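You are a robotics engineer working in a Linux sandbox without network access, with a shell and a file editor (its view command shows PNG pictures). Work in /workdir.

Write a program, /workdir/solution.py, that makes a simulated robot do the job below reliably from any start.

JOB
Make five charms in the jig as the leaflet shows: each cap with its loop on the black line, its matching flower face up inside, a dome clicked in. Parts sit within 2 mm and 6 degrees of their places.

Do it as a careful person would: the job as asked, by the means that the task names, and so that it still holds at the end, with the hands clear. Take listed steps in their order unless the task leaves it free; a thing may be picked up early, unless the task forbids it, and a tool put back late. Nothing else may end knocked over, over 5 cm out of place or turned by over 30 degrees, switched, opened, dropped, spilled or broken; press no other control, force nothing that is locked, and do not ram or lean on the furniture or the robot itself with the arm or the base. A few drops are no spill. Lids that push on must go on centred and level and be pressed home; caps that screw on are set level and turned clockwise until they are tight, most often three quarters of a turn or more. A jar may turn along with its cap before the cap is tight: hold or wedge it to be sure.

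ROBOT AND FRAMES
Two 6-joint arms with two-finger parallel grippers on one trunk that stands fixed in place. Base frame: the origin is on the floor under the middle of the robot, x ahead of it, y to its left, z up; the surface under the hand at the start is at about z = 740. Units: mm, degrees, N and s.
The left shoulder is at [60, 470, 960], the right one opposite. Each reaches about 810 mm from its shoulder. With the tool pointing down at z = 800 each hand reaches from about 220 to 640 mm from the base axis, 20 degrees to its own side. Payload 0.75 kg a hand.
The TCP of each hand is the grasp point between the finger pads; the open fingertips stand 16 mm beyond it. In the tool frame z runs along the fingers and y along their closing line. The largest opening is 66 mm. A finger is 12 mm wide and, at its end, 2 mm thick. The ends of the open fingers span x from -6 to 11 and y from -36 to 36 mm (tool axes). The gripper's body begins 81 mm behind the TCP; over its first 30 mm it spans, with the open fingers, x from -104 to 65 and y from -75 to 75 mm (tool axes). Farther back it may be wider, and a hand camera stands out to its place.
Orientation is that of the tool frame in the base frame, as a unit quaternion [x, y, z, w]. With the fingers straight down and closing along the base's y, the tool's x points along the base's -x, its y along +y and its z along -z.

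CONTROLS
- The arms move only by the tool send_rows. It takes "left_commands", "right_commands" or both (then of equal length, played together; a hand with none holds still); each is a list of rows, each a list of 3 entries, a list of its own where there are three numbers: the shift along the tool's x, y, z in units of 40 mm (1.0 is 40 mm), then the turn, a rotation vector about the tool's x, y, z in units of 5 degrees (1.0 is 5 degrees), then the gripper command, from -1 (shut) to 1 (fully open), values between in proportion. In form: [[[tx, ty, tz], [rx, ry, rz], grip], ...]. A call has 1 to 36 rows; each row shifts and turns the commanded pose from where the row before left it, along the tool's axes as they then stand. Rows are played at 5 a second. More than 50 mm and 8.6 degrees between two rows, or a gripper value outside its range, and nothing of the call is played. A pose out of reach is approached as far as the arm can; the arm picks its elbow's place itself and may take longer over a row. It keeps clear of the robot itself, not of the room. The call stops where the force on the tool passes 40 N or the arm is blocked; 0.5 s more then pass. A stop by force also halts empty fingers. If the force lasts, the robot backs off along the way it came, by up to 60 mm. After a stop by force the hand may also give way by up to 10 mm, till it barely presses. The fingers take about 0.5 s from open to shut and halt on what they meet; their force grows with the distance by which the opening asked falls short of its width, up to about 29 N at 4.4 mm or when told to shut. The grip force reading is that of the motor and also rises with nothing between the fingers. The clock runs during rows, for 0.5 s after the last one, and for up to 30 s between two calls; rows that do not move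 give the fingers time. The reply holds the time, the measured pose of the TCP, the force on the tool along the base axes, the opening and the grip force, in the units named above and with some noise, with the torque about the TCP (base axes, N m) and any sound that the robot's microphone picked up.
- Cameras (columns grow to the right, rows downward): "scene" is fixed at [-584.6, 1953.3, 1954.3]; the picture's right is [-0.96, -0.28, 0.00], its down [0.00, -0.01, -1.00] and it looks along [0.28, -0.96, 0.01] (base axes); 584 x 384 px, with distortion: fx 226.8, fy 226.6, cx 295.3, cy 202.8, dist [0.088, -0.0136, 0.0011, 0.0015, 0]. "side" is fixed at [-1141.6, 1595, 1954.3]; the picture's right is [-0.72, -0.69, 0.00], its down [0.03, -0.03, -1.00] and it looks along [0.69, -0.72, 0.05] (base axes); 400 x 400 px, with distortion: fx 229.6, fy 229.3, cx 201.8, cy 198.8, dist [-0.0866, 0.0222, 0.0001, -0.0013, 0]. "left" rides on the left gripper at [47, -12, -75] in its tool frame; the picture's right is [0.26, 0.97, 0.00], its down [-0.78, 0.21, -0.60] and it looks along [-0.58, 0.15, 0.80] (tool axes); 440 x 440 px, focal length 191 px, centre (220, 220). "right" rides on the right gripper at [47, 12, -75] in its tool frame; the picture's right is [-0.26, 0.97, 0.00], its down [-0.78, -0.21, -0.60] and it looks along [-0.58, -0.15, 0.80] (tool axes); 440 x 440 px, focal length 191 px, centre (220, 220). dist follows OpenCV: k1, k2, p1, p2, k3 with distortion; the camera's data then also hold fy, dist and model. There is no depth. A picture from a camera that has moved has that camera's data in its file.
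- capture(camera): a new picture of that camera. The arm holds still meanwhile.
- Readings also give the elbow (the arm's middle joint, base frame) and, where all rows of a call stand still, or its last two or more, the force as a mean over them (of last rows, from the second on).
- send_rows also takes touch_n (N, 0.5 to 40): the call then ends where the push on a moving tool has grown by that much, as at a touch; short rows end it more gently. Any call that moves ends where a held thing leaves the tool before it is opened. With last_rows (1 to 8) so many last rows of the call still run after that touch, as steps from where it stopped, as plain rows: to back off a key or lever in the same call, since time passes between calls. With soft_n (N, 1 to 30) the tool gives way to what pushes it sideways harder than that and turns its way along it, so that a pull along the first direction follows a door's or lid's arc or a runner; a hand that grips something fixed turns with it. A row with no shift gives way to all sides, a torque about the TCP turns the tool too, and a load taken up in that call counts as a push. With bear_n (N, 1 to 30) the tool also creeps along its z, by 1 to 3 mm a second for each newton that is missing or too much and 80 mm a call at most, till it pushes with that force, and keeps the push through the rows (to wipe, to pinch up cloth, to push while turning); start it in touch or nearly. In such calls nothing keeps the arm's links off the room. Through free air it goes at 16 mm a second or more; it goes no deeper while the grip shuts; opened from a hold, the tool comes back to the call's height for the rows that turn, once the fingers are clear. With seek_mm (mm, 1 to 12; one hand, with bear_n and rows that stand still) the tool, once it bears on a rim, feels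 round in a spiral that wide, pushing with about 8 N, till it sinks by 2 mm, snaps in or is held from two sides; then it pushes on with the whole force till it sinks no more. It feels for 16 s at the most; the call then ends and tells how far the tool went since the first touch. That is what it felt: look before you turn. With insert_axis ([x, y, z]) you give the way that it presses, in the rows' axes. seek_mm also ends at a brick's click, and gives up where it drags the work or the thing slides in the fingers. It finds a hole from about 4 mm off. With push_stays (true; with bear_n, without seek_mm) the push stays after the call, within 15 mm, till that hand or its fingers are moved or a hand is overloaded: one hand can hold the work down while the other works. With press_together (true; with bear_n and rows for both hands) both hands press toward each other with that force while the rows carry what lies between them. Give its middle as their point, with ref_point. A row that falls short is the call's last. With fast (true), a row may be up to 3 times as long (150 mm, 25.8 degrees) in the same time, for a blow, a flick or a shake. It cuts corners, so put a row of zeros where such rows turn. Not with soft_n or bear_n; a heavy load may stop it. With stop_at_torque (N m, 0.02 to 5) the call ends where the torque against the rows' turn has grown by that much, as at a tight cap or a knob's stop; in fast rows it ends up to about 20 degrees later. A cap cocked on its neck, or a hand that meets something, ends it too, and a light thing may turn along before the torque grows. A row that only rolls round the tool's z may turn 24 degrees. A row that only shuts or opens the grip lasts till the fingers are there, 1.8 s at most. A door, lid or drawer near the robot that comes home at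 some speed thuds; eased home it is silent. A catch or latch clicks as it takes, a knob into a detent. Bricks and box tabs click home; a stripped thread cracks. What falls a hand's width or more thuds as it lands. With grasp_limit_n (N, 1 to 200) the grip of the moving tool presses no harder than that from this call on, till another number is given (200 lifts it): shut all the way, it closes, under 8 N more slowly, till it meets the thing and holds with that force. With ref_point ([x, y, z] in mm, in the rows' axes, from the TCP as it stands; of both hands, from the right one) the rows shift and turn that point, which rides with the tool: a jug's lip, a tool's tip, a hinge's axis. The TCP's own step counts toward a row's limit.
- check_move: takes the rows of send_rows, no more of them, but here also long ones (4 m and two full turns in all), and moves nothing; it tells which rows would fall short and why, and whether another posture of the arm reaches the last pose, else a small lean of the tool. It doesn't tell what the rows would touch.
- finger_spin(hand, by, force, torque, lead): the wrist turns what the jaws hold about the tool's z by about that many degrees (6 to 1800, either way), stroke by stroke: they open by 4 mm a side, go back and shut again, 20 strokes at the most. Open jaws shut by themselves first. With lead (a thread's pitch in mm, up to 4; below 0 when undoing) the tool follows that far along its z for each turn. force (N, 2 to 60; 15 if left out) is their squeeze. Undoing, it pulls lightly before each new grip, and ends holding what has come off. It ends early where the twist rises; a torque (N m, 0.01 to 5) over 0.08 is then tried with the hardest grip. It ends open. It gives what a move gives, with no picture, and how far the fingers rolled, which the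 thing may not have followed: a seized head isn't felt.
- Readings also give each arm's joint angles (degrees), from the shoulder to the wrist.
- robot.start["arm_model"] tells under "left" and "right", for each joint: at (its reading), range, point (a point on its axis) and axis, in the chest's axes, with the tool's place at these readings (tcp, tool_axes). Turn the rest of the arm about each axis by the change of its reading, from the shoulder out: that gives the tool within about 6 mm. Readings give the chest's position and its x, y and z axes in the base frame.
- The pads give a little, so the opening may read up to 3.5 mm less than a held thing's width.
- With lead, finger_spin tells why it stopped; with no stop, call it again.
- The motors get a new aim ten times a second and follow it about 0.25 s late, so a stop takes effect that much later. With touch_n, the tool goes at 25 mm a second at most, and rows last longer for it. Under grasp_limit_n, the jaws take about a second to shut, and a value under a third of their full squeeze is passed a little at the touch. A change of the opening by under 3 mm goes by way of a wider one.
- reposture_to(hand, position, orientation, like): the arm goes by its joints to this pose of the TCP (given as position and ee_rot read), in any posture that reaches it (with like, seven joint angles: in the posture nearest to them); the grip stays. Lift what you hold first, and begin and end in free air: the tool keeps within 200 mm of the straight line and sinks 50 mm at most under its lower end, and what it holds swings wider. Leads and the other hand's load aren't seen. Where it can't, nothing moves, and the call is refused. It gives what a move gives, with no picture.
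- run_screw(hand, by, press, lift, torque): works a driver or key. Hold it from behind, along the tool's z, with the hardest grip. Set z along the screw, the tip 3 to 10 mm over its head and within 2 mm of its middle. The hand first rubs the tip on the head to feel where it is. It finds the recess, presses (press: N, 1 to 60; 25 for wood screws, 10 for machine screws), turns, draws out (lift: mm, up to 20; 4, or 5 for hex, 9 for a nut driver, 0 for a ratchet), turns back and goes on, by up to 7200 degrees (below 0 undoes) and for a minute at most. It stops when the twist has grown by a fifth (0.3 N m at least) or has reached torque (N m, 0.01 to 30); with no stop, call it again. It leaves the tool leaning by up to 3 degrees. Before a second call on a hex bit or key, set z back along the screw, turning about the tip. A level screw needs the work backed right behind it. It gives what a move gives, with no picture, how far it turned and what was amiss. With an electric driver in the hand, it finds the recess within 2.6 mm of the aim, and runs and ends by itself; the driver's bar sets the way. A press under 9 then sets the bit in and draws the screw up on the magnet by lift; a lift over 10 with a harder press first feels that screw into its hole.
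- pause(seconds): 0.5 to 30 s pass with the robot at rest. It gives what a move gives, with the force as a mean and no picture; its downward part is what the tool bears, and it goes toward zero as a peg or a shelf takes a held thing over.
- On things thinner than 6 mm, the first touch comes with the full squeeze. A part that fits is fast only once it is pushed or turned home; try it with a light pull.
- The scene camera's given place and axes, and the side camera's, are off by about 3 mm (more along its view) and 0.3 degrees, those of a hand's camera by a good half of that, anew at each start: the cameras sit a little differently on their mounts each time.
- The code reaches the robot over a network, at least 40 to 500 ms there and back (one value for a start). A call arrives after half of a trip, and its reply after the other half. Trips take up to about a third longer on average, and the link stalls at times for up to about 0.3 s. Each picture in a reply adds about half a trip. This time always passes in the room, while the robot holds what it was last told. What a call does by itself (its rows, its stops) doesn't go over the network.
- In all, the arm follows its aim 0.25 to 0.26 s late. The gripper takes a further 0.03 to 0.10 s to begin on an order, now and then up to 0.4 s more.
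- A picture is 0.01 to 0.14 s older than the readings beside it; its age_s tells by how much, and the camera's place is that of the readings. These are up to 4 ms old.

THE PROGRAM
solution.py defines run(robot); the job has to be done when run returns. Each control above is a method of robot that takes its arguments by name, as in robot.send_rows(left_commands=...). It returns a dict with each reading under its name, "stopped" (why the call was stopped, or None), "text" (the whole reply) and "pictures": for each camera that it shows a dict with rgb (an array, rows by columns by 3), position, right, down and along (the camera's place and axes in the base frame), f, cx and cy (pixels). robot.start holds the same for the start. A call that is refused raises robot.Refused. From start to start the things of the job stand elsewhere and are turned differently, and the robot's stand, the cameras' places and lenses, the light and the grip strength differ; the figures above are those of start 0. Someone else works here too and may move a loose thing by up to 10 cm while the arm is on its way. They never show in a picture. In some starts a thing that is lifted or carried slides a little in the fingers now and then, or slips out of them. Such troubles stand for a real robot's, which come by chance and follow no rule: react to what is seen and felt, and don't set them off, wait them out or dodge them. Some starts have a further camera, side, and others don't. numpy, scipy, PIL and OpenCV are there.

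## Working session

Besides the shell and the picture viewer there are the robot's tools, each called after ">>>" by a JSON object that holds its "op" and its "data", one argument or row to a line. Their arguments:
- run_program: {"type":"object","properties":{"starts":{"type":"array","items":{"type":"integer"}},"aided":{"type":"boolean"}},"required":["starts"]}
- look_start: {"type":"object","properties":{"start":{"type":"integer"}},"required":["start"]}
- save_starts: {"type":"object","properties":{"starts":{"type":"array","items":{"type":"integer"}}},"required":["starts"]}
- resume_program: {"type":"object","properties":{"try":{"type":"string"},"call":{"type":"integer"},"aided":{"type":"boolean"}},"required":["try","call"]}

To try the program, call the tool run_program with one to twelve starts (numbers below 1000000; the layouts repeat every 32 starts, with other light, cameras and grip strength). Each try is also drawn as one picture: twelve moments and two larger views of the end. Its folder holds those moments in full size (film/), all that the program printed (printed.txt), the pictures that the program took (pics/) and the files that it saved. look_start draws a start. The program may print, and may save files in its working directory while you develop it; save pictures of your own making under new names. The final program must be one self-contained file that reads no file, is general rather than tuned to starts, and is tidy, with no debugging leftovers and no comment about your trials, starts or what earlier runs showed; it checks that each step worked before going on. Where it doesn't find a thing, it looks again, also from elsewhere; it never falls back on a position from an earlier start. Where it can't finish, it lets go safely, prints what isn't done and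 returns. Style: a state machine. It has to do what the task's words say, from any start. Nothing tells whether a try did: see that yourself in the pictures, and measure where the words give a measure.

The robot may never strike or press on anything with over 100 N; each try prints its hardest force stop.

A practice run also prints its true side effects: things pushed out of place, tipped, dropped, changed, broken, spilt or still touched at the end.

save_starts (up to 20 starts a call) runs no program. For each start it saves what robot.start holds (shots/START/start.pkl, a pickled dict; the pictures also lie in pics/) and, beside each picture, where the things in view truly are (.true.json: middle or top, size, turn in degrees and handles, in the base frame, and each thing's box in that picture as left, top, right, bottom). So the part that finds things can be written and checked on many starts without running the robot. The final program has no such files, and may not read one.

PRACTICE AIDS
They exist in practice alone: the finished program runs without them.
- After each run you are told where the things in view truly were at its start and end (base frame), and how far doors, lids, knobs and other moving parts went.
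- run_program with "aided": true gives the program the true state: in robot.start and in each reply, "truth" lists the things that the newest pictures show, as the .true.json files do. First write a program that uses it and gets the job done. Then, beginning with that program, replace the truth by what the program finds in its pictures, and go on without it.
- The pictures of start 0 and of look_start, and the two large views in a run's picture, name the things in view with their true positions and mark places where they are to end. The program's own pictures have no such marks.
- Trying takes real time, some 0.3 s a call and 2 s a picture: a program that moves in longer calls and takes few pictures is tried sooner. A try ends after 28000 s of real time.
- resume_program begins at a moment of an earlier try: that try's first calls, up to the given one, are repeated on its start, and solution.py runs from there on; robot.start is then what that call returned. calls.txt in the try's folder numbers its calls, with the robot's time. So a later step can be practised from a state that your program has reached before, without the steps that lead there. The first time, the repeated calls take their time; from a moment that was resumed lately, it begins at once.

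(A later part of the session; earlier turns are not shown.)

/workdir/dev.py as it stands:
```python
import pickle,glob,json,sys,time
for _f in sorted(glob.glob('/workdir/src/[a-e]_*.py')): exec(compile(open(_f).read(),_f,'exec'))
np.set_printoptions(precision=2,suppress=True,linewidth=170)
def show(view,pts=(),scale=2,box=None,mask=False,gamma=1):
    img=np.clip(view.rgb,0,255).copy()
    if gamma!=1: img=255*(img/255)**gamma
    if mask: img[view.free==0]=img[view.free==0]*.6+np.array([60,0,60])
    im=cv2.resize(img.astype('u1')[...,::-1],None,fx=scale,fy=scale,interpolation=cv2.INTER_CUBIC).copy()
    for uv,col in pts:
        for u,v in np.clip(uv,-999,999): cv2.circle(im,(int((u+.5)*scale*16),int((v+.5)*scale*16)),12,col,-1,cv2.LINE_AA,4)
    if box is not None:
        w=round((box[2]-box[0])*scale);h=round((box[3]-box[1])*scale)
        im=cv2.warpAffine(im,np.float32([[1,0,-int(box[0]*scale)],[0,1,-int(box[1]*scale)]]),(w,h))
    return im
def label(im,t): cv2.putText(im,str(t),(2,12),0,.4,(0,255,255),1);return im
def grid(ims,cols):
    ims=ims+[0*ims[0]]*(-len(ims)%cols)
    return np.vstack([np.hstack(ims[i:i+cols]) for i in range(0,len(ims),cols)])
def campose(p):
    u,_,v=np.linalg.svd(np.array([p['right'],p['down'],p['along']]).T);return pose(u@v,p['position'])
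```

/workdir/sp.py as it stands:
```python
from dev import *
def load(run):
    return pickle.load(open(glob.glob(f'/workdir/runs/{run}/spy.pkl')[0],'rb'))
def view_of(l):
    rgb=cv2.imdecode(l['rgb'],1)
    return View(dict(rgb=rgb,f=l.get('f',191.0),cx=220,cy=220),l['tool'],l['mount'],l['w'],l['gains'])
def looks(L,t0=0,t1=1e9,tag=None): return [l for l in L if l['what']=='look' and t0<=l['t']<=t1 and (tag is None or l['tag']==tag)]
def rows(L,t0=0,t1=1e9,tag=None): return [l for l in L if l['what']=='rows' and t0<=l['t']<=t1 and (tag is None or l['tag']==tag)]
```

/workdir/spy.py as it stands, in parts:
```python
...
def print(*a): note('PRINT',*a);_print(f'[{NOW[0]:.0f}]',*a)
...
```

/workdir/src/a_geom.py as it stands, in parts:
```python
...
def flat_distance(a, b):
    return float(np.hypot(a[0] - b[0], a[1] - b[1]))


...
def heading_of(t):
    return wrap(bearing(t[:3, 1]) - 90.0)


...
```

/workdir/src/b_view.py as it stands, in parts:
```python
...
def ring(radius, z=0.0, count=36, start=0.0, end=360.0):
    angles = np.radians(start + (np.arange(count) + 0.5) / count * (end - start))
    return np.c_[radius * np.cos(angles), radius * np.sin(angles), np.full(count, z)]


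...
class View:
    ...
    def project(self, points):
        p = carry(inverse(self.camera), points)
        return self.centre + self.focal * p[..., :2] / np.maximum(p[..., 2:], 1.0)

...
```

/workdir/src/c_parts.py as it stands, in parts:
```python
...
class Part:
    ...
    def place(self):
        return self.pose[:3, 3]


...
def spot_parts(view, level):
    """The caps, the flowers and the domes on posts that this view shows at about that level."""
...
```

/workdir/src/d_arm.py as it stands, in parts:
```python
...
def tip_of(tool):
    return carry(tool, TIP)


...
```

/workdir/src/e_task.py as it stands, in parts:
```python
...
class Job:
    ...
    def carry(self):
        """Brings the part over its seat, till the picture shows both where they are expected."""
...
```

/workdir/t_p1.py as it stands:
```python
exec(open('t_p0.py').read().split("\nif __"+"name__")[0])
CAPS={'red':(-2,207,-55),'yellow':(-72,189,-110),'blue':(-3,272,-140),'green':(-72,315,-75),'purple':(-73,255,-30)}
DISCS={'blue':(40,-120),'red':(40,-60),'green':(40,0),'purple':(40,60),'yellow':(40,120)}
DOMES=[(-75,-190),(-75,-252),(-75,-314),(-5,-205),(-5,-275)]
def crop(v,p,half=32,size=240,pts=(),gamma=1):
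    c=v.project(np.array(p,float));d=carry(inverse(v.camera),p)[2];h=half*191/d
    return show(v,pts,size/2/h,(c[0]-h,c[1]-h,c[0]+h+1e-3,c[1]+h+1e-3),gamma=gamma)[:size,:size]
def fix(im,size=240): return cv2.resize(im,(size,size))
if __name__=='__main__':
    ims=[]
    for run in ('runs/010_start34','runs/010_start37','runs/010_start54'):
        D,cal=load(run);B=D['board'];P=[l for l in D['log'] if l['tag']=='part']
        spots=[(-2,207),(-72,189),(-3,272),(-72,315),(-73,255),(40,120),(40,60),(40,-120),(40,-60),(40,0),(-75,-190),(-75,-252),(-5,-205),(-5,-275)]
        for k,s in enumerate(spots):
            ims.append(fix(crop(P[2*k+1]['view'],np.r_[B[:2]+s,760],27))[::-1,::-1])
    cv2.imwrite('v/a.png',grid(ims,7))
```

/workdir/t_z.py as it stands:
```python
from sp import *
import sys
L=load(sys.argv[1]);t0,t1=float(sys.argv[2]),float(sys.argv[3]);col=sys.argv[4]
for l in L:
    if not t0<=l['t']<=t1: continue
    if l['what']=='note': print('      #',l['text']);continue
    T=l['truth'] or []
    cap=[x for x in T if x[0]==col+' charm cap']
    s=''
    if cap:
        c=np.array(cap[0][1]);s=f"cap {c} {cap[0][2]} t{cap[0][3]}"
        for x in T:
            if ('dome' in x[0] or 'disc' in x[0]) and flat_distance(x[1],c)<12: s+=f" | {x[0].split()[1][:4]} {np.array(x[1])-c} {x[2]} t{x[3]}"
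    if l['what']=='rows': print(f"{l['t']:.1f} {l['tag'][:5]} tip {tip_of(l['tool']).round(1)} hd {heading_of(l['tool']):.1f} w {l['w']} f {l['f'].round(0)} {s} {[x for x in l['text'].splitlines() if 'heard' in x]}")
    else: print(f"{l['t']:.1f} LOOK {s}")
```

View /workdir/v/a.png

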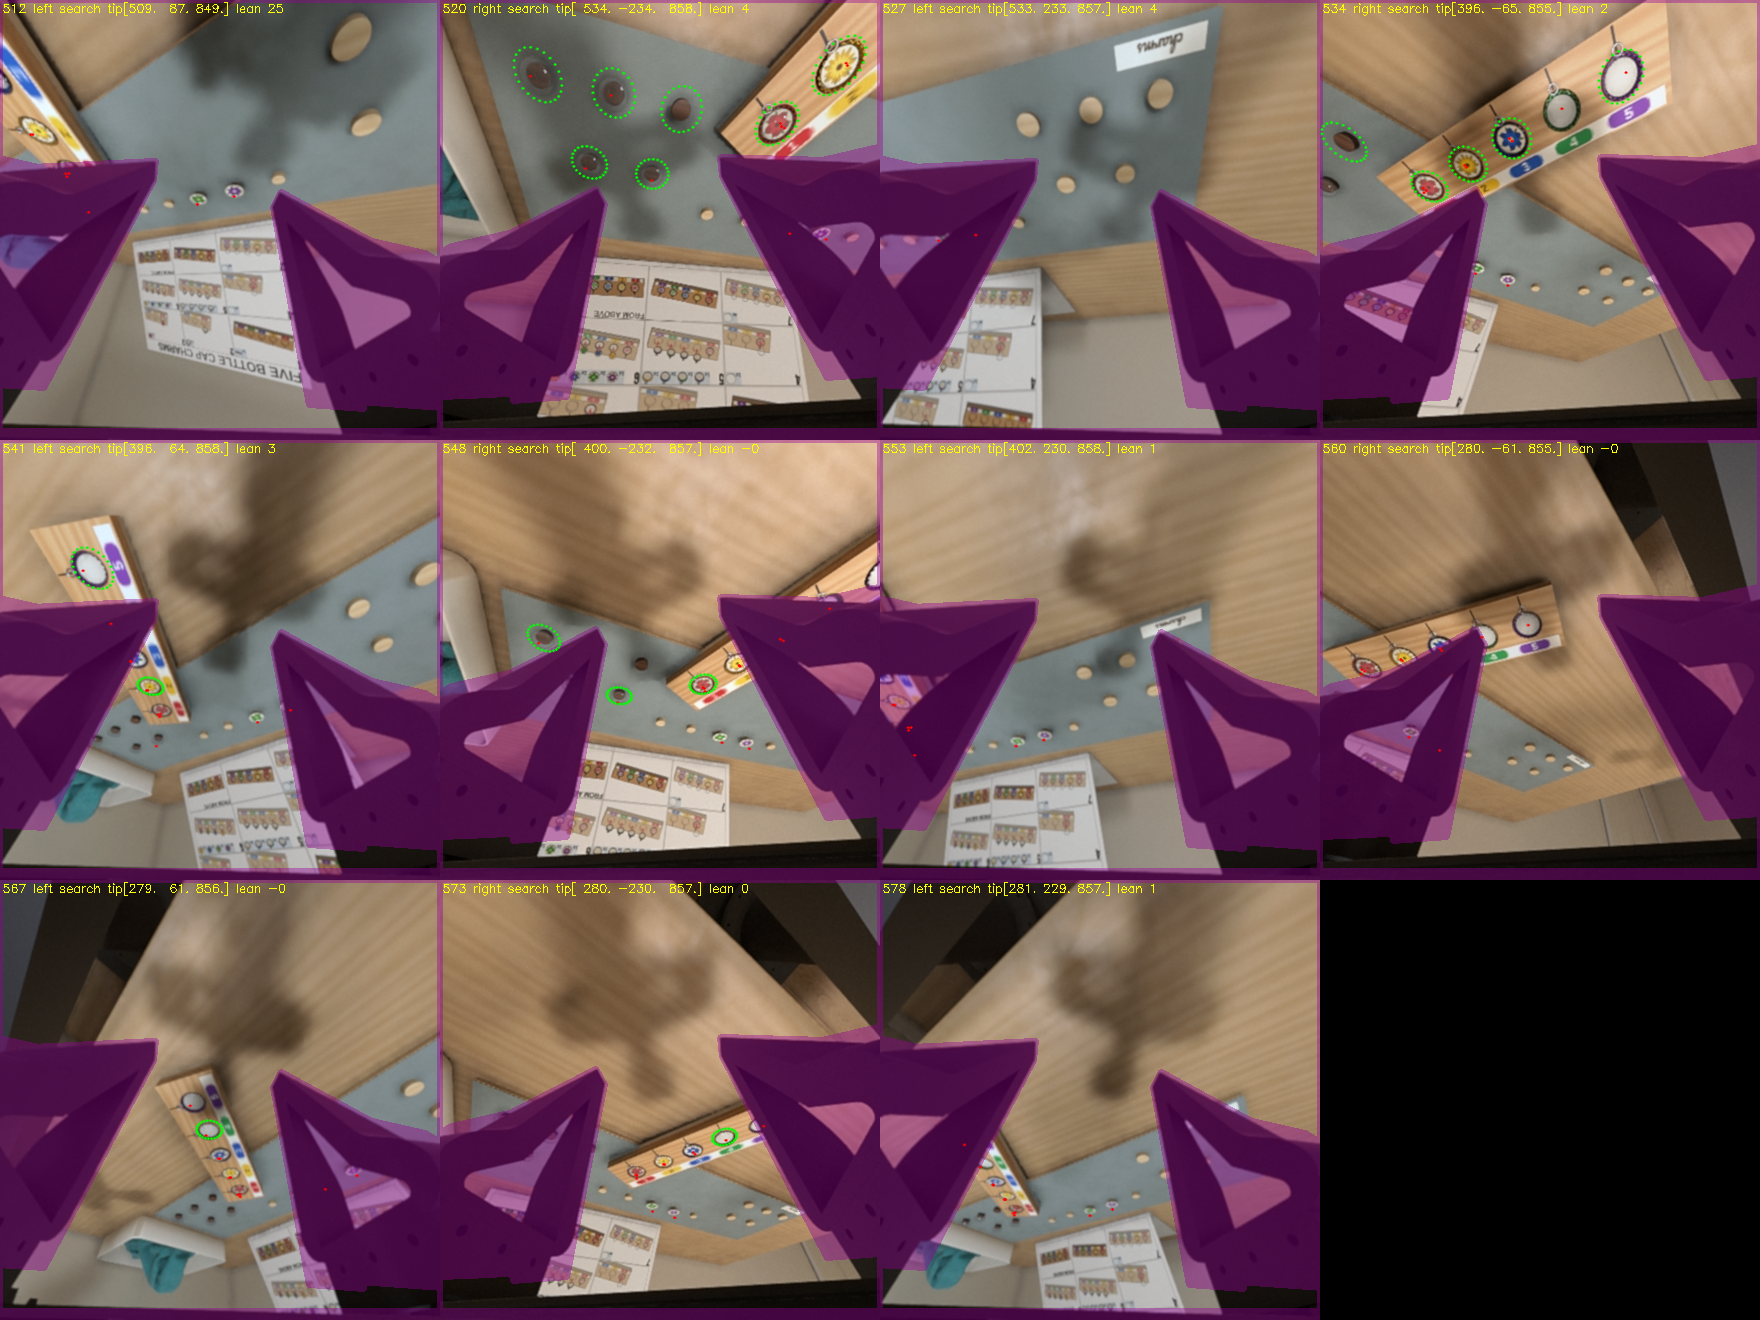

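```bash
cd /workdir && grep -v "recover\|Not done\|> choose\|> search\|> grasp\|> place\|> inspect\|> carry" runs/019_start5/notes.txt | awk '$1>860 && $1<1020'; python3 - <<'EOF'
from sp import *
L=load('019_start5')
for l in looks(L,900,1020):
    v=view_of(l)
    print(l['t'],l['side'],l['tag'],[(p.kind.name,p.colour,p.place.round(0)) for p in spot_parts(v,757) if p.place[0]>560])
EOF
echo; for s in 0 3 5 7 8 11 12 15 18 21 24 29; do grep -h " at \[6[0-9][0-9]" runs/019_start$s/notes.txt | sed "s/^/$s /"; done | cut -c1-130
```

```text
 871.1 > approach yellow flower
 876.2    left at [637.  47. 751.] foot -8.0 tilt 0 lean 42 reach 584 q [ 33.  68.  42.  22.  31. -32.]
 888.1    settle False 8 [-1.1  -2.25 -2.12] [-1.12  0.3  -1.49]
 891.8    held [ 0.36 -0.07  0.84 -0.8  -0.61 -0.  ] 24.1
 896.4    held [0. 0. 0. 0. 0. 0.] 24.1
 896.4    reach 535 q [ 46.  53.  67.  47.  50. -94.]
 899.4    settle True 1 [ 1.47  2.51 -1.64] [ 1.    1.06 -0.56]
 902.2    settle True 1 [ 1.43 -0.13 -0.09] [ 0.16  0.39 -0.25]
 906.1    seated [-0.75 -0.46 -0.07  0.01 -0.02 -2.33]
 906.1 > approach blue flower
 917.1    right at [ 637. -193.  751.] foot -8.0 tilt 0 lean 29 reach 543 q [25. 55. 64.  5. 33. -8.]
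 919.5    settle True 0 [ 0.59 -0.68  0.28] [ 0.59 -0.68  0.28]
 922.9    held [0. 0. 0. 0. 0. 0.] 24.4
 927.3    held [-0.17 -0.6  -0.08  0.62 -1.07 -0.  ] 24.4
 927.3    reach 475 q [ 41.  40.  88.  33.  36. -73.]
 930.3    settle True 1 [ 2.61 -0.34  2.37] [ 1.06 -0.87  1.56]
 931.9    settle True 0 [ 0.06 -0.12  0.09] [ 0.06 -0.12  0.09]
 935.8    seated [ 0.28 -1.79 -0.02 -0.07 -0.02  2.44]
 935.8 > approach green flower
 941.8    right at [636. -73. 750.] foot -8.0 tilt 0 lean 38 reach 576 q [ 33.  64.  47.   8.  31. -12.]
 954.4    settle True 8 [ 0.04 -0.18 -1.08] [-0.06  0.16  0.06]
 958.0    held [ 0.08 -0.24  0.19  0.45 -0.58  0.  ] 24.1
 961.5 PRINT green flower, carry: the right arm was stopped in row 14 (right hand): the held thing left the tool; the commanded pose is now the measured one
 967.2 > approach green flower
 971.8    right at [542. -95. 744.] foot 0.0 tilt 0 lean 18 reach 554 q [ 37.  56.  59.   6.  48. -17.]
 979.4    settle False 4 [0.78 1.29 0.88] [2.1  1.95 2.11]
 979.4 PRINT green flower, grasp: the fingers don't get round it
 982.7 > approach green flower
 986.4    right at [543. -94. 744.] foot 0.0 tilt 5 lean 13 reach 572 q [ 37.  60.  50.   2.  57. -14.]
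 993.6    settle False 4 [1.1  0.3  1.79] [0.17 0.2  1.76]
 997.2    held [ 1.82 -0.51 -5.43 -5.53 -0.39  0.  ] 24.1
1000.2    held [0. 0. 0. 0. 0. 0.] 24.1
1000.2    reach 478 q [ 38.  40.  87.  18.  33. -34.]
1003.3    settle True 1 [2.51 1.62 4.03] [-0.49 -0.3   0.87]
1009.8    settle True 4 [ 0.75 -0.15  1.66] [-0.09  0.51  0.47]
1013.7    seated [-0.32  0.43 -0.06 -0.04 -0.    1.91]
1013.7 > approach purple flower
1013.7 PRINT purple flower, approach: it lies out of reach
1016.7 > approach purple flower
1016.7 PRINT purple flower, approach: it lies out of reach
1019.2 > approach purple flower
1019.2 PRINT purple flower, approach: it lies out of reach
906.1 left inspect []
915.3 right approach [('flower', 2, array([ 636., -193.,  752.]))]
917.1 right approach [('flower', 2, array([ 637., -193.,  752.]))]
922.9 right grasp []
927.3 right carry []
935.8 right inspect []
940.0 right approach [('flower', 3, array([636., -73., 750.]))]
941.8 right approach []
958.0 right grasp []
967.2 right search []
969.9 right approach []
971.8 right approach []
984.5 right approach []
986.4 right approach []
997.2 right grasp []
1000.2 right carry []
1013.7 right inspect []

5  876.2    left at [637.  47. 751.] foot -8.0 tilt 0 lean 42 reach 584 q [ 33.  68.  42.  22.  31. -32.]
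5  941.8    right at [636. -73. 750.] foot -8.0 tilt 0 lean 38 reach 576 q [ 33.  64.  47.   8.  31. -12.]
7  156.0    right at [628. -86. 749.] foot -8.0 tilt 0 lean 38 reach 567 q [ 31.  62.  52.  23.  31. -36.]
7  478.2    left at [629.  92. 748.] foot -8.0 tilt 0 lean 34 reach 570 q [34. 62. 51. -4. 33.  7.]
7  914.3    right at [628. -26. 747.] foot -8.0 tilt 0 lean 42 reach 590 q [ 35.  70.  38.  19.  32. -27.]
7  949.8    left at [628.  32. 746.] foot -8.0 tilt 0 lean 42 reach 585 q [ 35.  69.  41.  20.  31. -29.]
12  175.4    right at [631. -86. 744.] foot 0.0 tilt 1 lean 37 reach 570 q [ 37.  63.  51. -20.  31.  31.]
12  441.6    left at [631.  95. 747.] foot -8.0 tilt 0 lean 38 reach 565 q [ 30.  62.  54.  25.  31. -38.]
15 1335.8    right at [626. -80. 756.] foot -8.0 tilt 0 lean 34 reach 574 q [35. 63. 48. -5. 35.  9.]
18  160.9    right at [626. -88. 761.] foot -8.0 tilt 0 lean 34 reach 570 q [35. 61. 51. -5. 34.  8.]
18  556.2    left at [628.  91. 758.] foot -8.0 tilt 0 lean 34 reach 570 q [34. 61. 51. -4. 34.  7.]
24  734.3    left at [633.  43. 753.] foot -8.0 tilt 0 lean 42 reach 583 q [ 34.  67.  43.  22.  31. -31.]
24  807.1    right at [632. -76. 751.] foot -8.0 tilt 0 lean 34 reach 582 q [35. 65. 44. -5. 37.  9.]
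24  845.4    right at [632. -16. 751.] foot -8.0 tilt 0 lean 42 reach 595 q [38. 72. 33.  2. 33. -3.]
```

```bash
cd /workdir && grep -v "recover\|Not done\|> choose\|> search\|> grasp\|> place\|> inspect\|> carry" runs/019_start29/notes.txt | awk '$1>150 && $1<245 || $1>340 && $1<400 ' | cut -c1-150;  python3 t_z.py 019_start29 180 204 red | cut -c1-120
```

```text
 150.2    seated [ 0.01  0.28 -0.04  0.    0.01  1.66]
 150.2 > approach red dome
 156.5    right at [ 481. -213.  758.] foot -8.0 tilt 0 lean 0 reach 497 q [31. 43. 81. -0. 56.  1.]
 163.8    settle True 4 [-0.47 -0.03  1.56] [ 0.02 -0.12  0.4 ]
 167.2    held [-0.09 -0.62 -0.1   0.    0.    0.  ] 24.5
 167.2 > set_down red dome
 171.8    settle True 0 [-1.73  0.39  0.21] [-1.73  0.39  0.21]
 183.2 > approach red dome
 193.6    left at [266. -53. 742.] foot 0.0 tilt 0 lean 12 reach 522 q [68. 49. 72.  0. 47. -2.]
 202.0    settle False 4 [-0.19 -3.28  7.19] [ 0.03 -3.31  7.23]
 202.0 PRINT red dome, grasp: the fingers don't get round it
 212.4 > approach red dome
 223.1    left at [264. -53. 743.] foot 0.0 tilt 0 lean 12 reach 523 q [70. 49. 72. -6. 48. 23.]
 225.1    settle True 0 [ 0.75 -0.14 -0.44] [ 0.75 -0.14 -0.44]
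 228.6    held [ 0.26  0.36 -0.2   0.    0.    0.  ] 24.5
 232.8    held [-0.5   0.21  0.47  0.    0.    0.  ] 24.5
 232.8    reach 548 q [ 41.  51.  62.   2.  56. -10.]
 235.5    settle True 1 [-1.91  1.42 -5.79] [-0.42  1.11 -1.33]
 239.2    settle True 2 [-0.88  1.45 -2.17] [ 0.03 -0.45 -1.18]
 243.6    seated [ 0.63  0.68 -0.02 -0.    0.09  2.7 ]
 243.6 > press red dome
 343.0    held [-0.17  0.3  -0.   -0.38 -0.41  0.1 ] 31.3
 343.0 > set_down green cap
 347.8    settle True 0 [-0.34  1.75  0.36] [-0.34  1.75  0.36]
 360.5 > approach green cap
 370.6    right at [267.  51. 740.] foot 0.0 tilt 0 lean 12 reach 521 q [69. 49. 73. -2. 47.  7.]
 376.6    settle False 4 [ 1.56 -1.45  6.97] [ 1.9  -1.78  5.93]
 376.6 PRINT green cap, grasp: the fingers don't get round it
 393.3 > approach green cap
180.5 set_d tip [264.  -45.8 742. ] hd 60.2 w 33.2 f [-2.  0.  8.] cap [489.  79. 770.] -89.0 t0 | flow [-4.  0. -1.] 81
182.2 set_d tip [265.2 -43.3 766.2] hd 60.3 w 33.5 f [-1. -1.  0.] cap [489.  79. 770.] -89.0 t0 | flow [-4.  0. -1.] 81
183.2 set_d tip [265.5 -42.8 766.2] hd 60.3 w 66.0 f [1. 2. 1.] cap [489.  79. 770.] -89.0 t0 | flow [-4.  0. -1.] 81.0 
      # > approach red dome
187.4 appro tip [ 298.7 -329.2  903.9] hd 30.2 w 66.0 f [-4. -2. -0.] cap [489.  79. 770.] -89.0 t0 | flow [-4.  0. -1.]
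191.8 appro tip [262.6 -49.1 783.1] hd -70.0 w 66.0 f [-2.  4. -2.] cap [489.  79. 770.] -89.0 t0 | flow [-4.  0. -1.] 8
191.8 LOOK 
193.6 appro tip [265.3 -54.  760.1] hd -70.2 w 66.0 f [-1.  3. -2.]  []
193.6 LOOK 
      #    left at [266. -53. 742.] foot 0.0 tilt 0 lean 12 reach 522 q [68. 49. 72.  0. 47. -2.]
      # > grasp red dome
195.8 grasp tip [265.8 -57.1 750.7] hd -70.3 w 39.1 f [ 1. -1.  5.]  []
197.5 grasp tip [265.9 -57.7 750.9] hd -70.5 w 39.1 f [-0.  4.  5.]  []
199.2 grasp tip [266.6 -57.9 751.1] hd -70.7 w 39.1 f [-1.  0.  6.]  []
200.8 grasp tip [266.2 -57.5 750.5] hd -70.9 w 38.4 f [1. 2. 9.]  []
202.0 grasp tip [266.  -57.2 750.8] hd -71.0 w 37.5 f [-3.  8.  7.]  []
      #    settle False 4 [-0.19 -3.28  7.19] [ 0.03 -3.31  7.23]
      # PRINT red dome, grasp: the fingers don't get round it
      # > recover red dome
```

```bash
cd /workdir && cat > t_g.py <<'EOF'
from sp import *
import sys
L=load(sys.argv[1]);t0,t1=float(sys.argv[2]),float(sys.argv[3]);ims=[]
for l in L:
    if not t0<=l['t']<=t1: continue
    if l['what']=='note': print('      #',l['text']);continue
    tip=tip_of(l['tool'])
    s=' '.join(f"{x[0][:12]} {np.array(x[1])} {x[2]} t{x[3]}" for x in l['truth'] or [] if 'jig' not in x[0] and flat_distance(x[1],tip)<35)
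    if l['what']=='rows': print(f"{l['t']:.1f} {l['side'][0]} {l['tag'][:5]} tip {tip.round(1)} hd {heading_of(l['tool']):.0f} w {l['w']} f {l['f'].round(0)} {s} {' '.join(x for x in l['text'].splitlines() if 'heard' in x)}")
    else:
        print(f"{l['t']:.1f} LOOK {s}");v=view_of(l);pts=[]
        if l['held'] is not None: pts=[(v.project(carry(l['tool']@l['held'],ring(12.7,0,24))),(255,255,0))]
        elif l['part'] is not None: pts=[(v.project(carry(l['part'],ring(12.7,0,24))),(0,255,0))]
        ims.append(label(show(v,pts,1.5,(90,20,350,280)),f"{l['t']:.0f} {l['tag']}"))
if ims: cv2.imwrite('v/a.png',grid(ims[:8],4))
EOF
python3 t_g.py 019_start29 350 405
```

```text
350.8 l set_d tip [263.5  50.  746.4] hd -20 w 31.3 f [ 2. -4. -2.] green charm  [254.  52. 746.] -70.0 t1 
352.1 l set_d tip [264.   50.3 744. ] hd -20 w 31.3 f [-2.  3. -1.] green charm  [254.  52. 743.] -70.0 t1 
354.2 l set_d tip [265.3  48.6 743.2] hd -20 w 31.3 f [0. 3. 0.] green charm  [256.  50. 743.] -69.0 t0 
355.9 l set_d tip [265.3  48.  742.4] hd -20 w 31.0 f [ 0. -1.  2.] green charm  [255.  50. 743.] -67.0 t0 
357.7 l set_d tip [265.5  48.4 742.5] hd -20 w 39.7 f [ 0. -0.  2.] green charm  [255.  49. 743.] -67.0 t0 
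359.5 l set_d tip [266.7  47.5 766.2] hd -20 w 40.0 f [ 1. -0.  1.] green charm  [255.  49. 743.] -67.0 t0 
360.5 l set_d tip [266.4  47.6 766.1] hd -20 w 66.0 f [-2.  1.  0.] green charm  [255.  49. 743.] -67.0 t0 
      # > approach green cap
364.5 l appro tip [301.7 328.9 905.7] hd -30 w 66.0 f [-0.  0.  2.]  
368.8 r appro tip [265.   46.7 777.6] hd 60 w 66.0 f [-2. -4. -1.] green charm  [255.  49. 743.] -67.0 t0 
368.8 LOOK green charm  [255.  49. 743.] -67.0 t0
370.6 r appro tip [268.8  51.7 758.1] hd 63 w 66.0 f [ 2.  5. -0.] green charm  [255.  49. 743.] -67.0 t0 
370.6 LOOK green charm  [255.  49. 743.] -67.0 t0
      #    right at [267.  51. 740.] foot 0.0 tilt 0 lean 12 reach 521 q [69. 49. 73. -2. 47.  7.]
      # > grasp green cap
372.0 r grasp tip [268.3  49.8 751.1] hd 63 w 51.1 f [0. 0. 2.] green charm  [255.  49. 743.] -67.0 t0 
372.7 r grasp tip [268.6  49.9 750.8] hd 63 w 45.0 f [1. 0. 2.] green charm  [255.  49. 743.] -67.0 t0 
374.0 r grasp tip [268.6  49.7 750.6] hd 63 w 45.0 f [1. 1. 2.] green charm  [255.  49. 743.] -67.0 t0 
375.3 r grasp tip [268.6  49.7 750.4] hd 63 w 48.0 f [0. 1. 2.] green charm  [255.  49. 743.] -67.0 t0 
376.6 r grasp tip [268.7  49.5 750.1] hd 63 w 43.7 f [1. 0. 1.] green charm  [255.  49. 743.] -67.0 t0 
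      #    settle False 4 [ 1.56 -1.45  6.97] [ 1.9  -1.78  5.93]
      # PRINT green cap, grasp: the fingers don't get round it
      # > recover green cap
379.0 r recov tip [266.2  45.5 817.6] hd 63 w 49.9 f [-2. -6. -1.] green charm  [255.  49. 743.] -67.0 t0 
379.7 r recov tip [265.5  43.3 817.2] hd 63 w 49.9 f [ 1.  2. -4.] green charm  [255.  49. 743.] -67.0 t0 
      # > search green cap
383.5 r searc tip [ 299.5 -329.5  899.7] hd 30 w 49.9 f [-3. -1.  0.]  
386.7 l searc tip [265.5  49.6 825. ] hd -64 w 66.0 f [ 1. -1. -2.] green charm  [255.  49. 743.] -67.0 t0 
386.7 LOOK green charm  [255.  49. 743.] -67.0 t0
388.9 l searc tip [313.7  93.8 826.8] hd -56 w 66.0 f [ 2. -4.  0.]  
388.9 LOOK 
391.4 l searc tip [223.2  94.  828.6] hd -67 w 66.0 f [ 2. -2.  0.]  
391.4 LOOK 
393.3 l searc tip [225.8  18.1 825.1] hd -70 w 65.7 f [-2. 10.  2.]  
393.3 LOOK 
      # > approach green cap
397.2 l appro tip [294.7 341.2 901.2] hd -30 w 66.0 f [-3.  1. -1.]  
401.6 r appro tip [261.3  46.8 770.9] hd 44 w 65.7 f [-1. -5. -2.] green charm  [255.  49. 743.] -67.0 t0 
401.6 LOOK green charm  [255.  49. 743.] -67.0 t0
403.1 r appro tip [266.3  48.9 752.6] hd 43 w 65.7 f [-1. -4. -0.] green charm  [255.  49. 743.] -67.0 t0 
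403.1 LOOK green charm  [255.  49. 743.] -67.0 t0
      #    right at [266.  51. 739.] foot 0.0 tilt 0 lean 12 reach 525 q [70. 50. 71. -7. 49. 31.]
      # > grasp green cap
405.0 r grasp tip [265.5  52.7 741.9] hd 43 w 45.3 f [ 1.  5. -1.] green charm  [255.  49. 743.] -67.0 t0 
```

View /workdir/v/a.png

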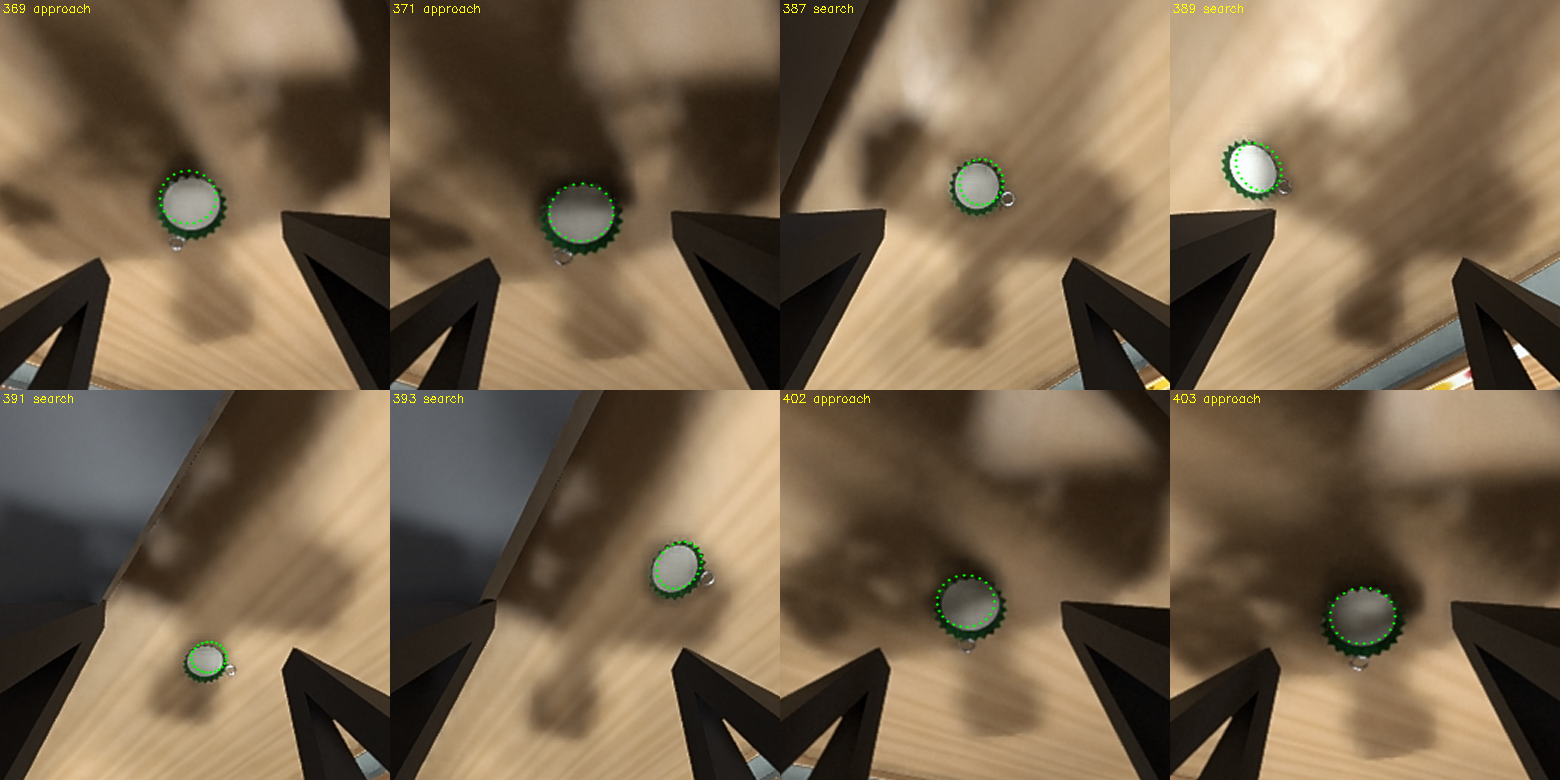

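```bash
cd /workdir && python3 - <<'EOF'
from sp import *
L=load('019_start29')
for l in rows(L,370,374.5)+rows(L,193,198): print(l['t'],l['q'].round(1),l['aim'].round(1),l['text'][:700],'\n')
from collections import Counter
import re
C=Counter()
for d in glob.glob('runs/019_*'):
    L=pickle.load(open(d+'/spy.pkl','rb'))
    for l in rows(L):
        for x in l['text'].splitlines(): C[re.sub(r'[-\d.]+','#',x)[:230]]+=1
for k,n in C.most_common(30): print(n,k)
EOF
```

```text
370.6 [70.2 47.8 72.5 -6.3 51.3  5.8] [70.3 46.1 72.6 -6.2 51.   5.7]  

372.0 [70.2 48.3 73.1 -6.5 50.4  5.9] [70.4 47.8 73.  -6.4 48.9  5.9] right hand out of reach, approached as far as the arm can: row 2 (row 2: the arm would meet the robot's body; short by 4.0 mm and 0.0 degrees) 

372.7 [70.2 48.3 73.1 -6.5 50.2  6. ] [70.5 48.  72.8 -6.4 49.2  5.9] right hand out of reach, approached as far as the arm can: row 1 (row 1: the arm would meet the robot's body; short by 9.0 mm and 1.0 degrees) 

374.0 [70.2 48.3 73.2 -6.6 50.2  6. ] [70.5 48.1 72.8 -6.4 49.   5.9] right hand out of reach, approached as far as the arm can: row 1 (row 1: the arm would meet the robot's body; short by 9.0 mm and 1.0 degrees) 

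193.6 [69.5 47.8 71.5 -1.  52.6  0.4] [69.4 46.6 70.5 -0.9 52.6  0.4]  

195.8 [69.5 48.9 71.5 -0.5 50.7 -0. ] [69.4 48.4 70.7 -0.8 50.7  0.4]  

197.5 [69.5 48.9 71.5 -0.5 50.6 -0.2] [69.5 48.5 70.7 -1.  50.6 -0. ]  

49 heard: snap
6 right hand out of reach, approached as far as the arm can: row # (row #: the arm would meet the robot's body; short by # mm and # degrees)
5 left hand out of reach, approached as far as the arm can: row # (row #: the arm would meet the robot's body; short by # mm and # degrees)
2 stopped in row # (right hand): the held thing left the tool; the commanded pose is now the measured one
1 stopped in row # (left hand): the held thing left the tool; the commanded pose is now the measured one
1 right hand out of reach, approached as far as the arm can: row # (row #: joint # at its end (# is at the shoulder); short by # mm and # degrees)
```

```bash
cd /workdir && python3 - <<'EOF'
from sp import *
for d in sorted(glob.glob('runs/019_*')):
    L=pickle.load(open(d+'/spy.pkl','rb'))
    for l in rows(L):
        if 'out of reach' in l['text']: print(d[9:],l['t'],l['side'],l['tag'],tip_of(l['tool']).round(0),round(heading_of(l['tool'])),l['q'].round(0),l['text'][50:170])
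print()
for d in sorted(glob.glob('runs/019_*')):
    L=pickle.load(open(d+'/spy.pkl','rb'))
    for l in rows(L):
        if l['q'][0]>66 and tip_of(l['tool'])[2]<748 and l['tag'] in('grasp','set_down') and l['grip'] in (0,) and l['w']>5 and l['tag']=='grasp': print(d[9:],l['t'],l['side'],l['tag'],tip_of(l['tool']).round(0),round(heading_of(l['tool'])),l['q'].round(0))
EOF
python3 t_g.py 019_start29 183 226 | cut -c1-150
```

```text
start24 847.4 right grasp [637. -13. 759.] 40 [40. 71. 35. -2. 31. -5.] arm can: row 5 (row 5: joint 2 at its end (1 is at the shoulder); short by 5.0 mm and 0.0 degrees)
start29 372.0 right grasp [268.  50. 751.] 63 [70. 48. 73. -6. 50.  6.] arm can: row 2 (row 2: the arm would meet the robot's body; short by 4.0 mm and 0.0 degrees)
start29 372.7 right grasp [269.  50. 751.] 63 [70. 48. 73. -7. 50.  6.] arm can: row 1 (row 1: the arm would meet the robot's body; short by 9.0 mm and 1.0 degrees)
start29 374.0 right grasp [269.  50. 751.] 63 [70. 48. 73. -7. 50.  6.] arm can: row 1 (row 1: the arm would meet the robot's body; short by 9.0 mm and 1.0 degrees)
start29 375.3 right grasp [269.  50. 750.] 63 [70. 48. 73. -7. 50.  6.] arm can: row 1 (row 1: the arm would meet the robot's body; short by 9.0 mm and 1.0 degrees)
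start29 376.6 right grasp [269.  49. 750.] 63 [70. 48. 73. -7. 50.  6.] arm can: row 1 (row 1: the arm would meet the robot's body; short by 10.0 mm and 1.0 degrees)
start29 393.3 left search [226.  18. 825.] -70 [71. 35. 81. -2. 68.  2.] rm can: row 5 (row 5: the arm would meet the robot's body; short by 13.0 mm and 1.0 degrees)
start29 653.7 left set_down [266.  53. 766.] 60 [ 75.  52.  67. -25.  88. 143.] rm can: row 23 (row 23: the arm would meet the robot's body; short by 11.0 mm and 2.0 degrees)
start29 654.5 left set_down [266.  52. 766.] 60 [ 75.  52.  67. -25.  88. 143.] rm can: row 1 (row 1: the arm would meet the robot's body; short by 8.0 mm and 1.0 degrees)
start29 655.2 left set_down [266.  52. 766.] 60 [ 75.  52.  67. -25.  88. 143.] rm can: row 1 (row 1: the arm would meet the robot's body; short by 8.0 mm and 1.0 degrees)
start29 656.8 left set_down [268.  48. 765.] 59 [ 75.  53.  66. -25.  88. 143.] rm can: row 5 (row 5: the arm would meet the robot's body; short by 4.0 mm and 0.0 degrees)
start5 432.8 right grasp [267. 100. 743.] 70 [72. 55. 62. -6. 47. -0.] arm can: row 1 (row 1: the arm would meet the robot's body; short by 5.0 mm and 1.0 degrees)

start0 235.7 left grasp [265. -49. 740.] -80 [ 66.  45.  81.   9.  38. -18.]
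start11 324.3 right grasp [267.  47. 742.] 63 [69. 48. 75. -2. 44.  6.]
start11 427.1 right grasp [266.  -3. 740.] 102 [ 67.  47.  75.  -1.  56. -36.]
start11 497.7 right grasp [265.  -1. 740.] 89 [ 67.  48.  75.  -0.  56. -23.]
start12 150.0 right grasp [269.  98. 734.] 72 [69. 54. 63.  1. 46. -3.]
start12 302.9 right grasp [269. 100. 734.] 71 [70. 54. 64.  0. 44. -1.]
start15 503.5 right grasp [266.  -2. 739.] 20 [66. 48. 75. -0. 55. 45.]
start15 584.8 right grasp [265.  -0. 740.] 59 [67. 48. 74. -0. 55.  7.]
start18 457.9 right grasp [265.  -1. 744.] 41 [67. 48. 74. -1. 56. 24.]
start18 531.2 right grasp [265.  -1. 744.] 98 [ 67.  48.  74.  -1.  56. -33.]
start24 281.1 right grasp [266.  50. 738.] 84 [ 69.  53.  64.  -2.  57. -20.]
start29 226.9 left grasp [265. -52. 744.] -50 [71. 50. 71. -7. 52. 26.]
start29 410.0 right grasp [266.  52. 743.] 43 [ 72.  50.  71. -10.  52.  30.]
start29 512.5 right grasp [264.  -0. 743.] 32 [69. 45. 81. -9. 53. 37.]
start29 680.4 right grasp [268.  48. 741.] 58 [70. 53. 65. -5. 59.  9.]
start5 369.2 right grasp [269. 101. 741.] 73 [71. 55. 63. -4. 46. -5.]
start5 435.7 right grasp [266. 100. 744.] 70 [72. 55. 62. -5. 48. -0.]
start7 242.7 left grasp [268. -99. 738.] -70 [71. 51. 71. -2. 34. -2.]
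183.2 r set_d tip [265.5 -42.8 766.2] hd 60 w 66.0 f [1. 2. 1.] glass dome [250. -53. 744.] 119.0 t0 
      # > approach red dome
187.4 r appro tip [ 298.7 -329.2  903.9] hd 30 w 66.0 f [-4. -2. -0.]  
191.8 l appro tip [262.6 -49.1 783.1] hd -70 w 66.0 f [-2.  4. -2.] glass dome [250. -53. 744.] 119.0 t0 
191.8 LOOK glass dome [250. -53. 744.] 119.0 t0
193.6 l appro tip [265.3 -54.  760.1] hd -70 w 66.0 f [-1.  3. -2.] glass dome [250. -53. 744.] 119.0 t0 
193.6 LOOK glass dome [250. -53. 744.] 119.0 t0
      #    left at [266. -53. 742.] foot 0.0 tilt 0 lean 12 reach 522 q [68. 49. 72.  0. 47. -2.]
      # > grasp red dome
195.8 l grasp tip [265.8 -57.1 750.7] hd -70 w 39.1 f [ 1. -1.  5.] glass dome [250. -53. 744.] 119.0 t0 
197.5 l grasp tip [265.9 -57.7 750.9] hd -71 w 39.1 f [-0.  4.  5.] glass dome [250. -53. 744.] 119.0 t0 
199.2 l grasp tip [266.6 -57.9 751.1] hd -71 w 39.1 f [-1.  0.  6.] glass dome [250. -53. 744.] 119.0 t0 
200.8 l grasp tip [266.2 -57.5 750.5] hd -71 w 38.4 f [1. 2. 9.] glass dome [250. -53. 744.] 119.0 t0 
202.0 l grasp tip [266.  -57.2 750.8] hd -71 w 37.5 f [-3.  8.  7.] glass dome [250. -53. 744.] 119.0 t0 
      #    settle False 4 [-0.19 -3.28  7.19] [ 0.03 -3.31  7.23]
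      # PRINT red dome, grasp: the fingers don't get round it
      # > recover red dome
204.5 l recov tip [267.2 -56.1 817.6] hd -71 w 43.4 f [-1.  4. -0.] glass dome [250. -53. 744.] 119.0 t0 
205.3 l recov tip [266.4 -53.6 820.3] hd -71 w 43.4 f [-1.  2. -3.] glass dome [250. -53. 744.] 119.0 t0 
      # > search red dome
209.2 l searc tip [303.3 326.8 903.1] hd -30 w 43.4 f [-2.  1.  1.]  
212.4 r searc tip [266.2 -48.8 825.1] hd 64 w 66.0 f [ 1.  0. -0.] glass dome [250. -53. 744.] 119.0 t0 
212.4 LOOK glass dome [250. -53. 744.] 119.0 t0
      # > approach red dome
217.2 r appro tip [ 301.6 -328.9  904.3] hd 30 w 66.0 f [-3. -3.  0.]  
221.5 l appro tip [264.9 -45.9 772.9] hd -50 w 66.0 f [-1.  5. -1.] glass dome [250. -53. 744.] 119.0 t0 
221.5 LOOK glass dome [250. -53. 744.] 119.0 t0
223.1 l appro tip [265.6 -53.7 753.1] hd -50 w 66.0 f [ 2. -7. -3.] glass dome [250. -53. 744.] 119.0 t0 
223.1 LOOK glass dome [250. -53. 744.] 119.0 t0
      #    left at [264. -53. 743.] foot 0.0 tilt 0 lean 12 reach 523 q [70. 49. 72. -6. 48. 23.]
      # > grasp red dome
225.1 l grasp tip [264.8 -53.1 744.5] hd -50 w 42.2 f [0. 0. 1.] glass dome [250. -53. 744.] 119.0 t0 
      #    settle True 0 [ 0.75 -0.14 -0.44] [ 0.75 -0.14 -0.44]
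```

View /workdir/v/a.png

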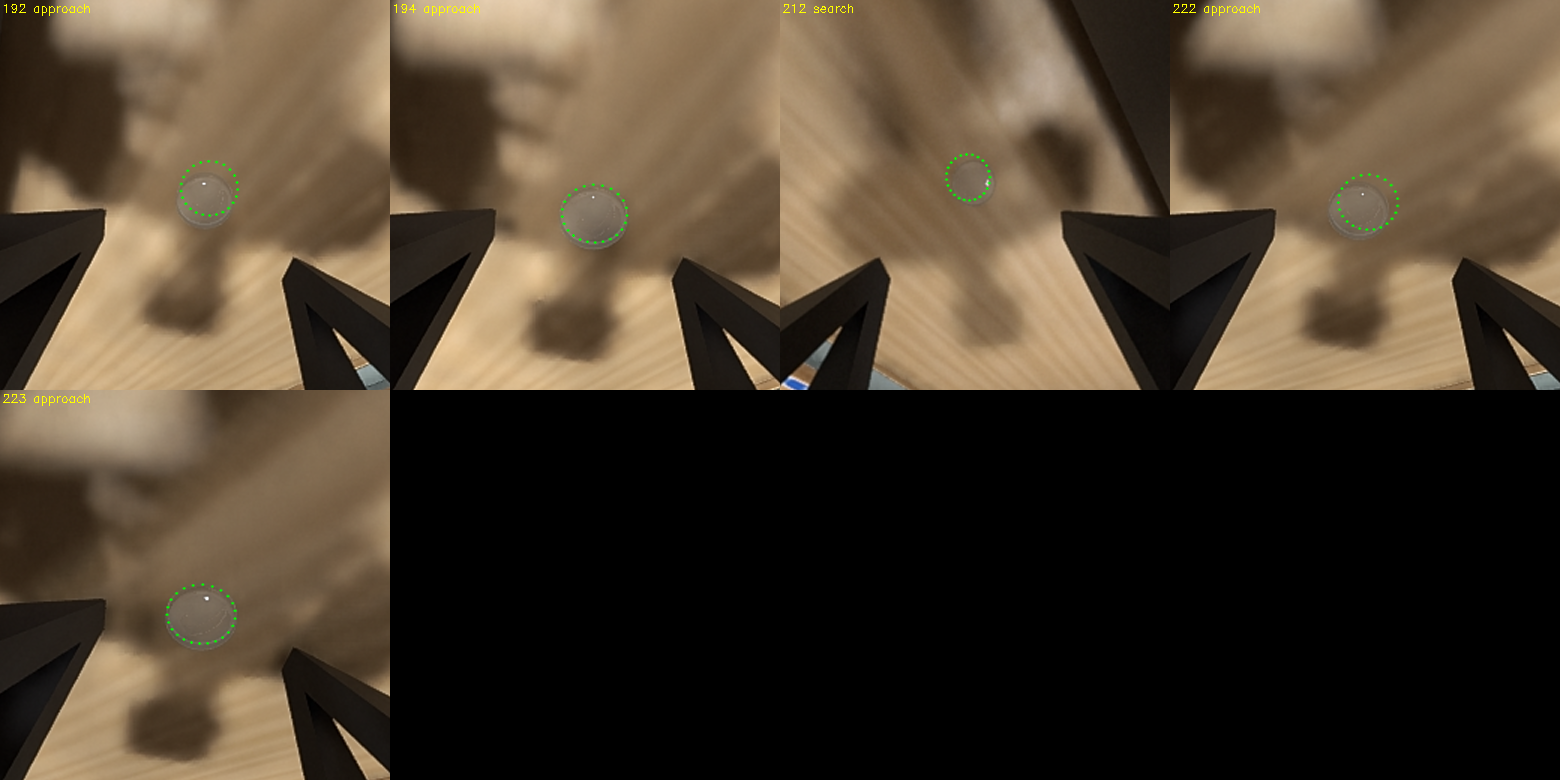

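```bash
cd /workdir && python3 - <<'EOF'
from sp import *
s=pickle.load(open('shots/0/start.pkl','rb'))
for j in s['arm_model']['right']['joints'] if 'joints' in s['arm_model']['right'] else s['arm_model']['right']: print(j)
t=json.load(open(glob.glob('shots/0/pics/*left*.true.json')[0]))
for x in (t if isinstance(t,list) else t['things']):
    if 'board' in x['name'] or 'jig' in x['name'] or 'basket' in x['name']: print(x)
Ly=pickle.load(open('layouts.pkl','rb'));print(type(Ly));k=list(Ly)[0];print(k,Ly[k] if isinstance(Ly,dict) else '')
EOF
cat t_r.py
```

```text
at
range
point
axis
slides
tcp
tool_axes
{'name': 'charm jig', 'centre': [405.0, 74.0, 759.0], 'size': [280.0, 72.0, 22.0], 'yaw': 180.0, 'tilt': 3, 'foot_top_z': [740.0, 778.0], 'box': [151, 20, 222, 211]}
{'name': 'charms project board', 'centre': [540.0, -25.0, 748.0], 'size': [720.0, 240.0, 17.0], 'yaw': -90.0, 'tilt': 0, 'foot_top_z': [740.0, 757.0], 'box': [0, 97, 303, 250]}
{'name': 'shirt basket', 'centre': [550.0, -524.0, 765.0], 'size': [300.0, 230.0, 50.0], 'yaw': -180.0, 'tilt': 0, 'foot_top_z': [740.0, 790.0]}
<class 'dict'>
0 ([405.0, 74.0, 759.0], 180.0, 3, [540.0, -25.0, 748.0])
exec(open('dev.py').read())
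L=pickle.load(open('layouts.pkl','rb'))
exec(open('t_p1.py').read().split("\nif __"+"name__")[0])
t0=time.time()
for s,(jc,yaw,tilt,B) in list(L.items())[:int(sys.argv[1])]:
    J=pose(about_z(yaw),(jc[0],jc[1],769));B=np.array(B[:2]);out=''
    spots=[np.array([x,y,TABLE]) for x in (265,320) for y in (0,-50,50,-100,100)];spots=[p for p in spots if jig_distance(J,[p])[0]>70][:2]
    for kind in (CAP,FLOWER,DOME):
        for c,n in enumerate(COLOURS):
            G=J@pocket_pose(c)
            if kind is CAP: P=pose(about_z(CAPS[n][2]),np.r_[B+CAPS[n][:2],757])
            elif kind is FLOWER: P=pose(None,np.r_[B+DISCS[n],757])
            else: P=pose(None,np.r_[B+DOMES[2],757])
            p=Part(kind,c,P);R=Routes(p,G,spots if kind is not DOME else [])
            try: side,g=R.best_grip('left',lambda s,t:0 if kind is DOME else crowding(p,t,J,[]))
            except Setback: out+=' ------';continue
            T=P@g;d=min(strain(side,G@pose(about_z(a))@g) for a in ([0] if kind is CAP else HEADINGS));rel=d>14 and R.best_relay(side,inverse(g))[0]+8<d
            out+=f" {side[0].upper() if rel else side[0]}{round(np.degrees(np.arcsin(-T[2,0]))):2d}/{strain(side,T)+(0 if rel else d):2.0f}"
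        out+='|'
    print(f'{s:2d}',out)
print(time.time()-t0)
```

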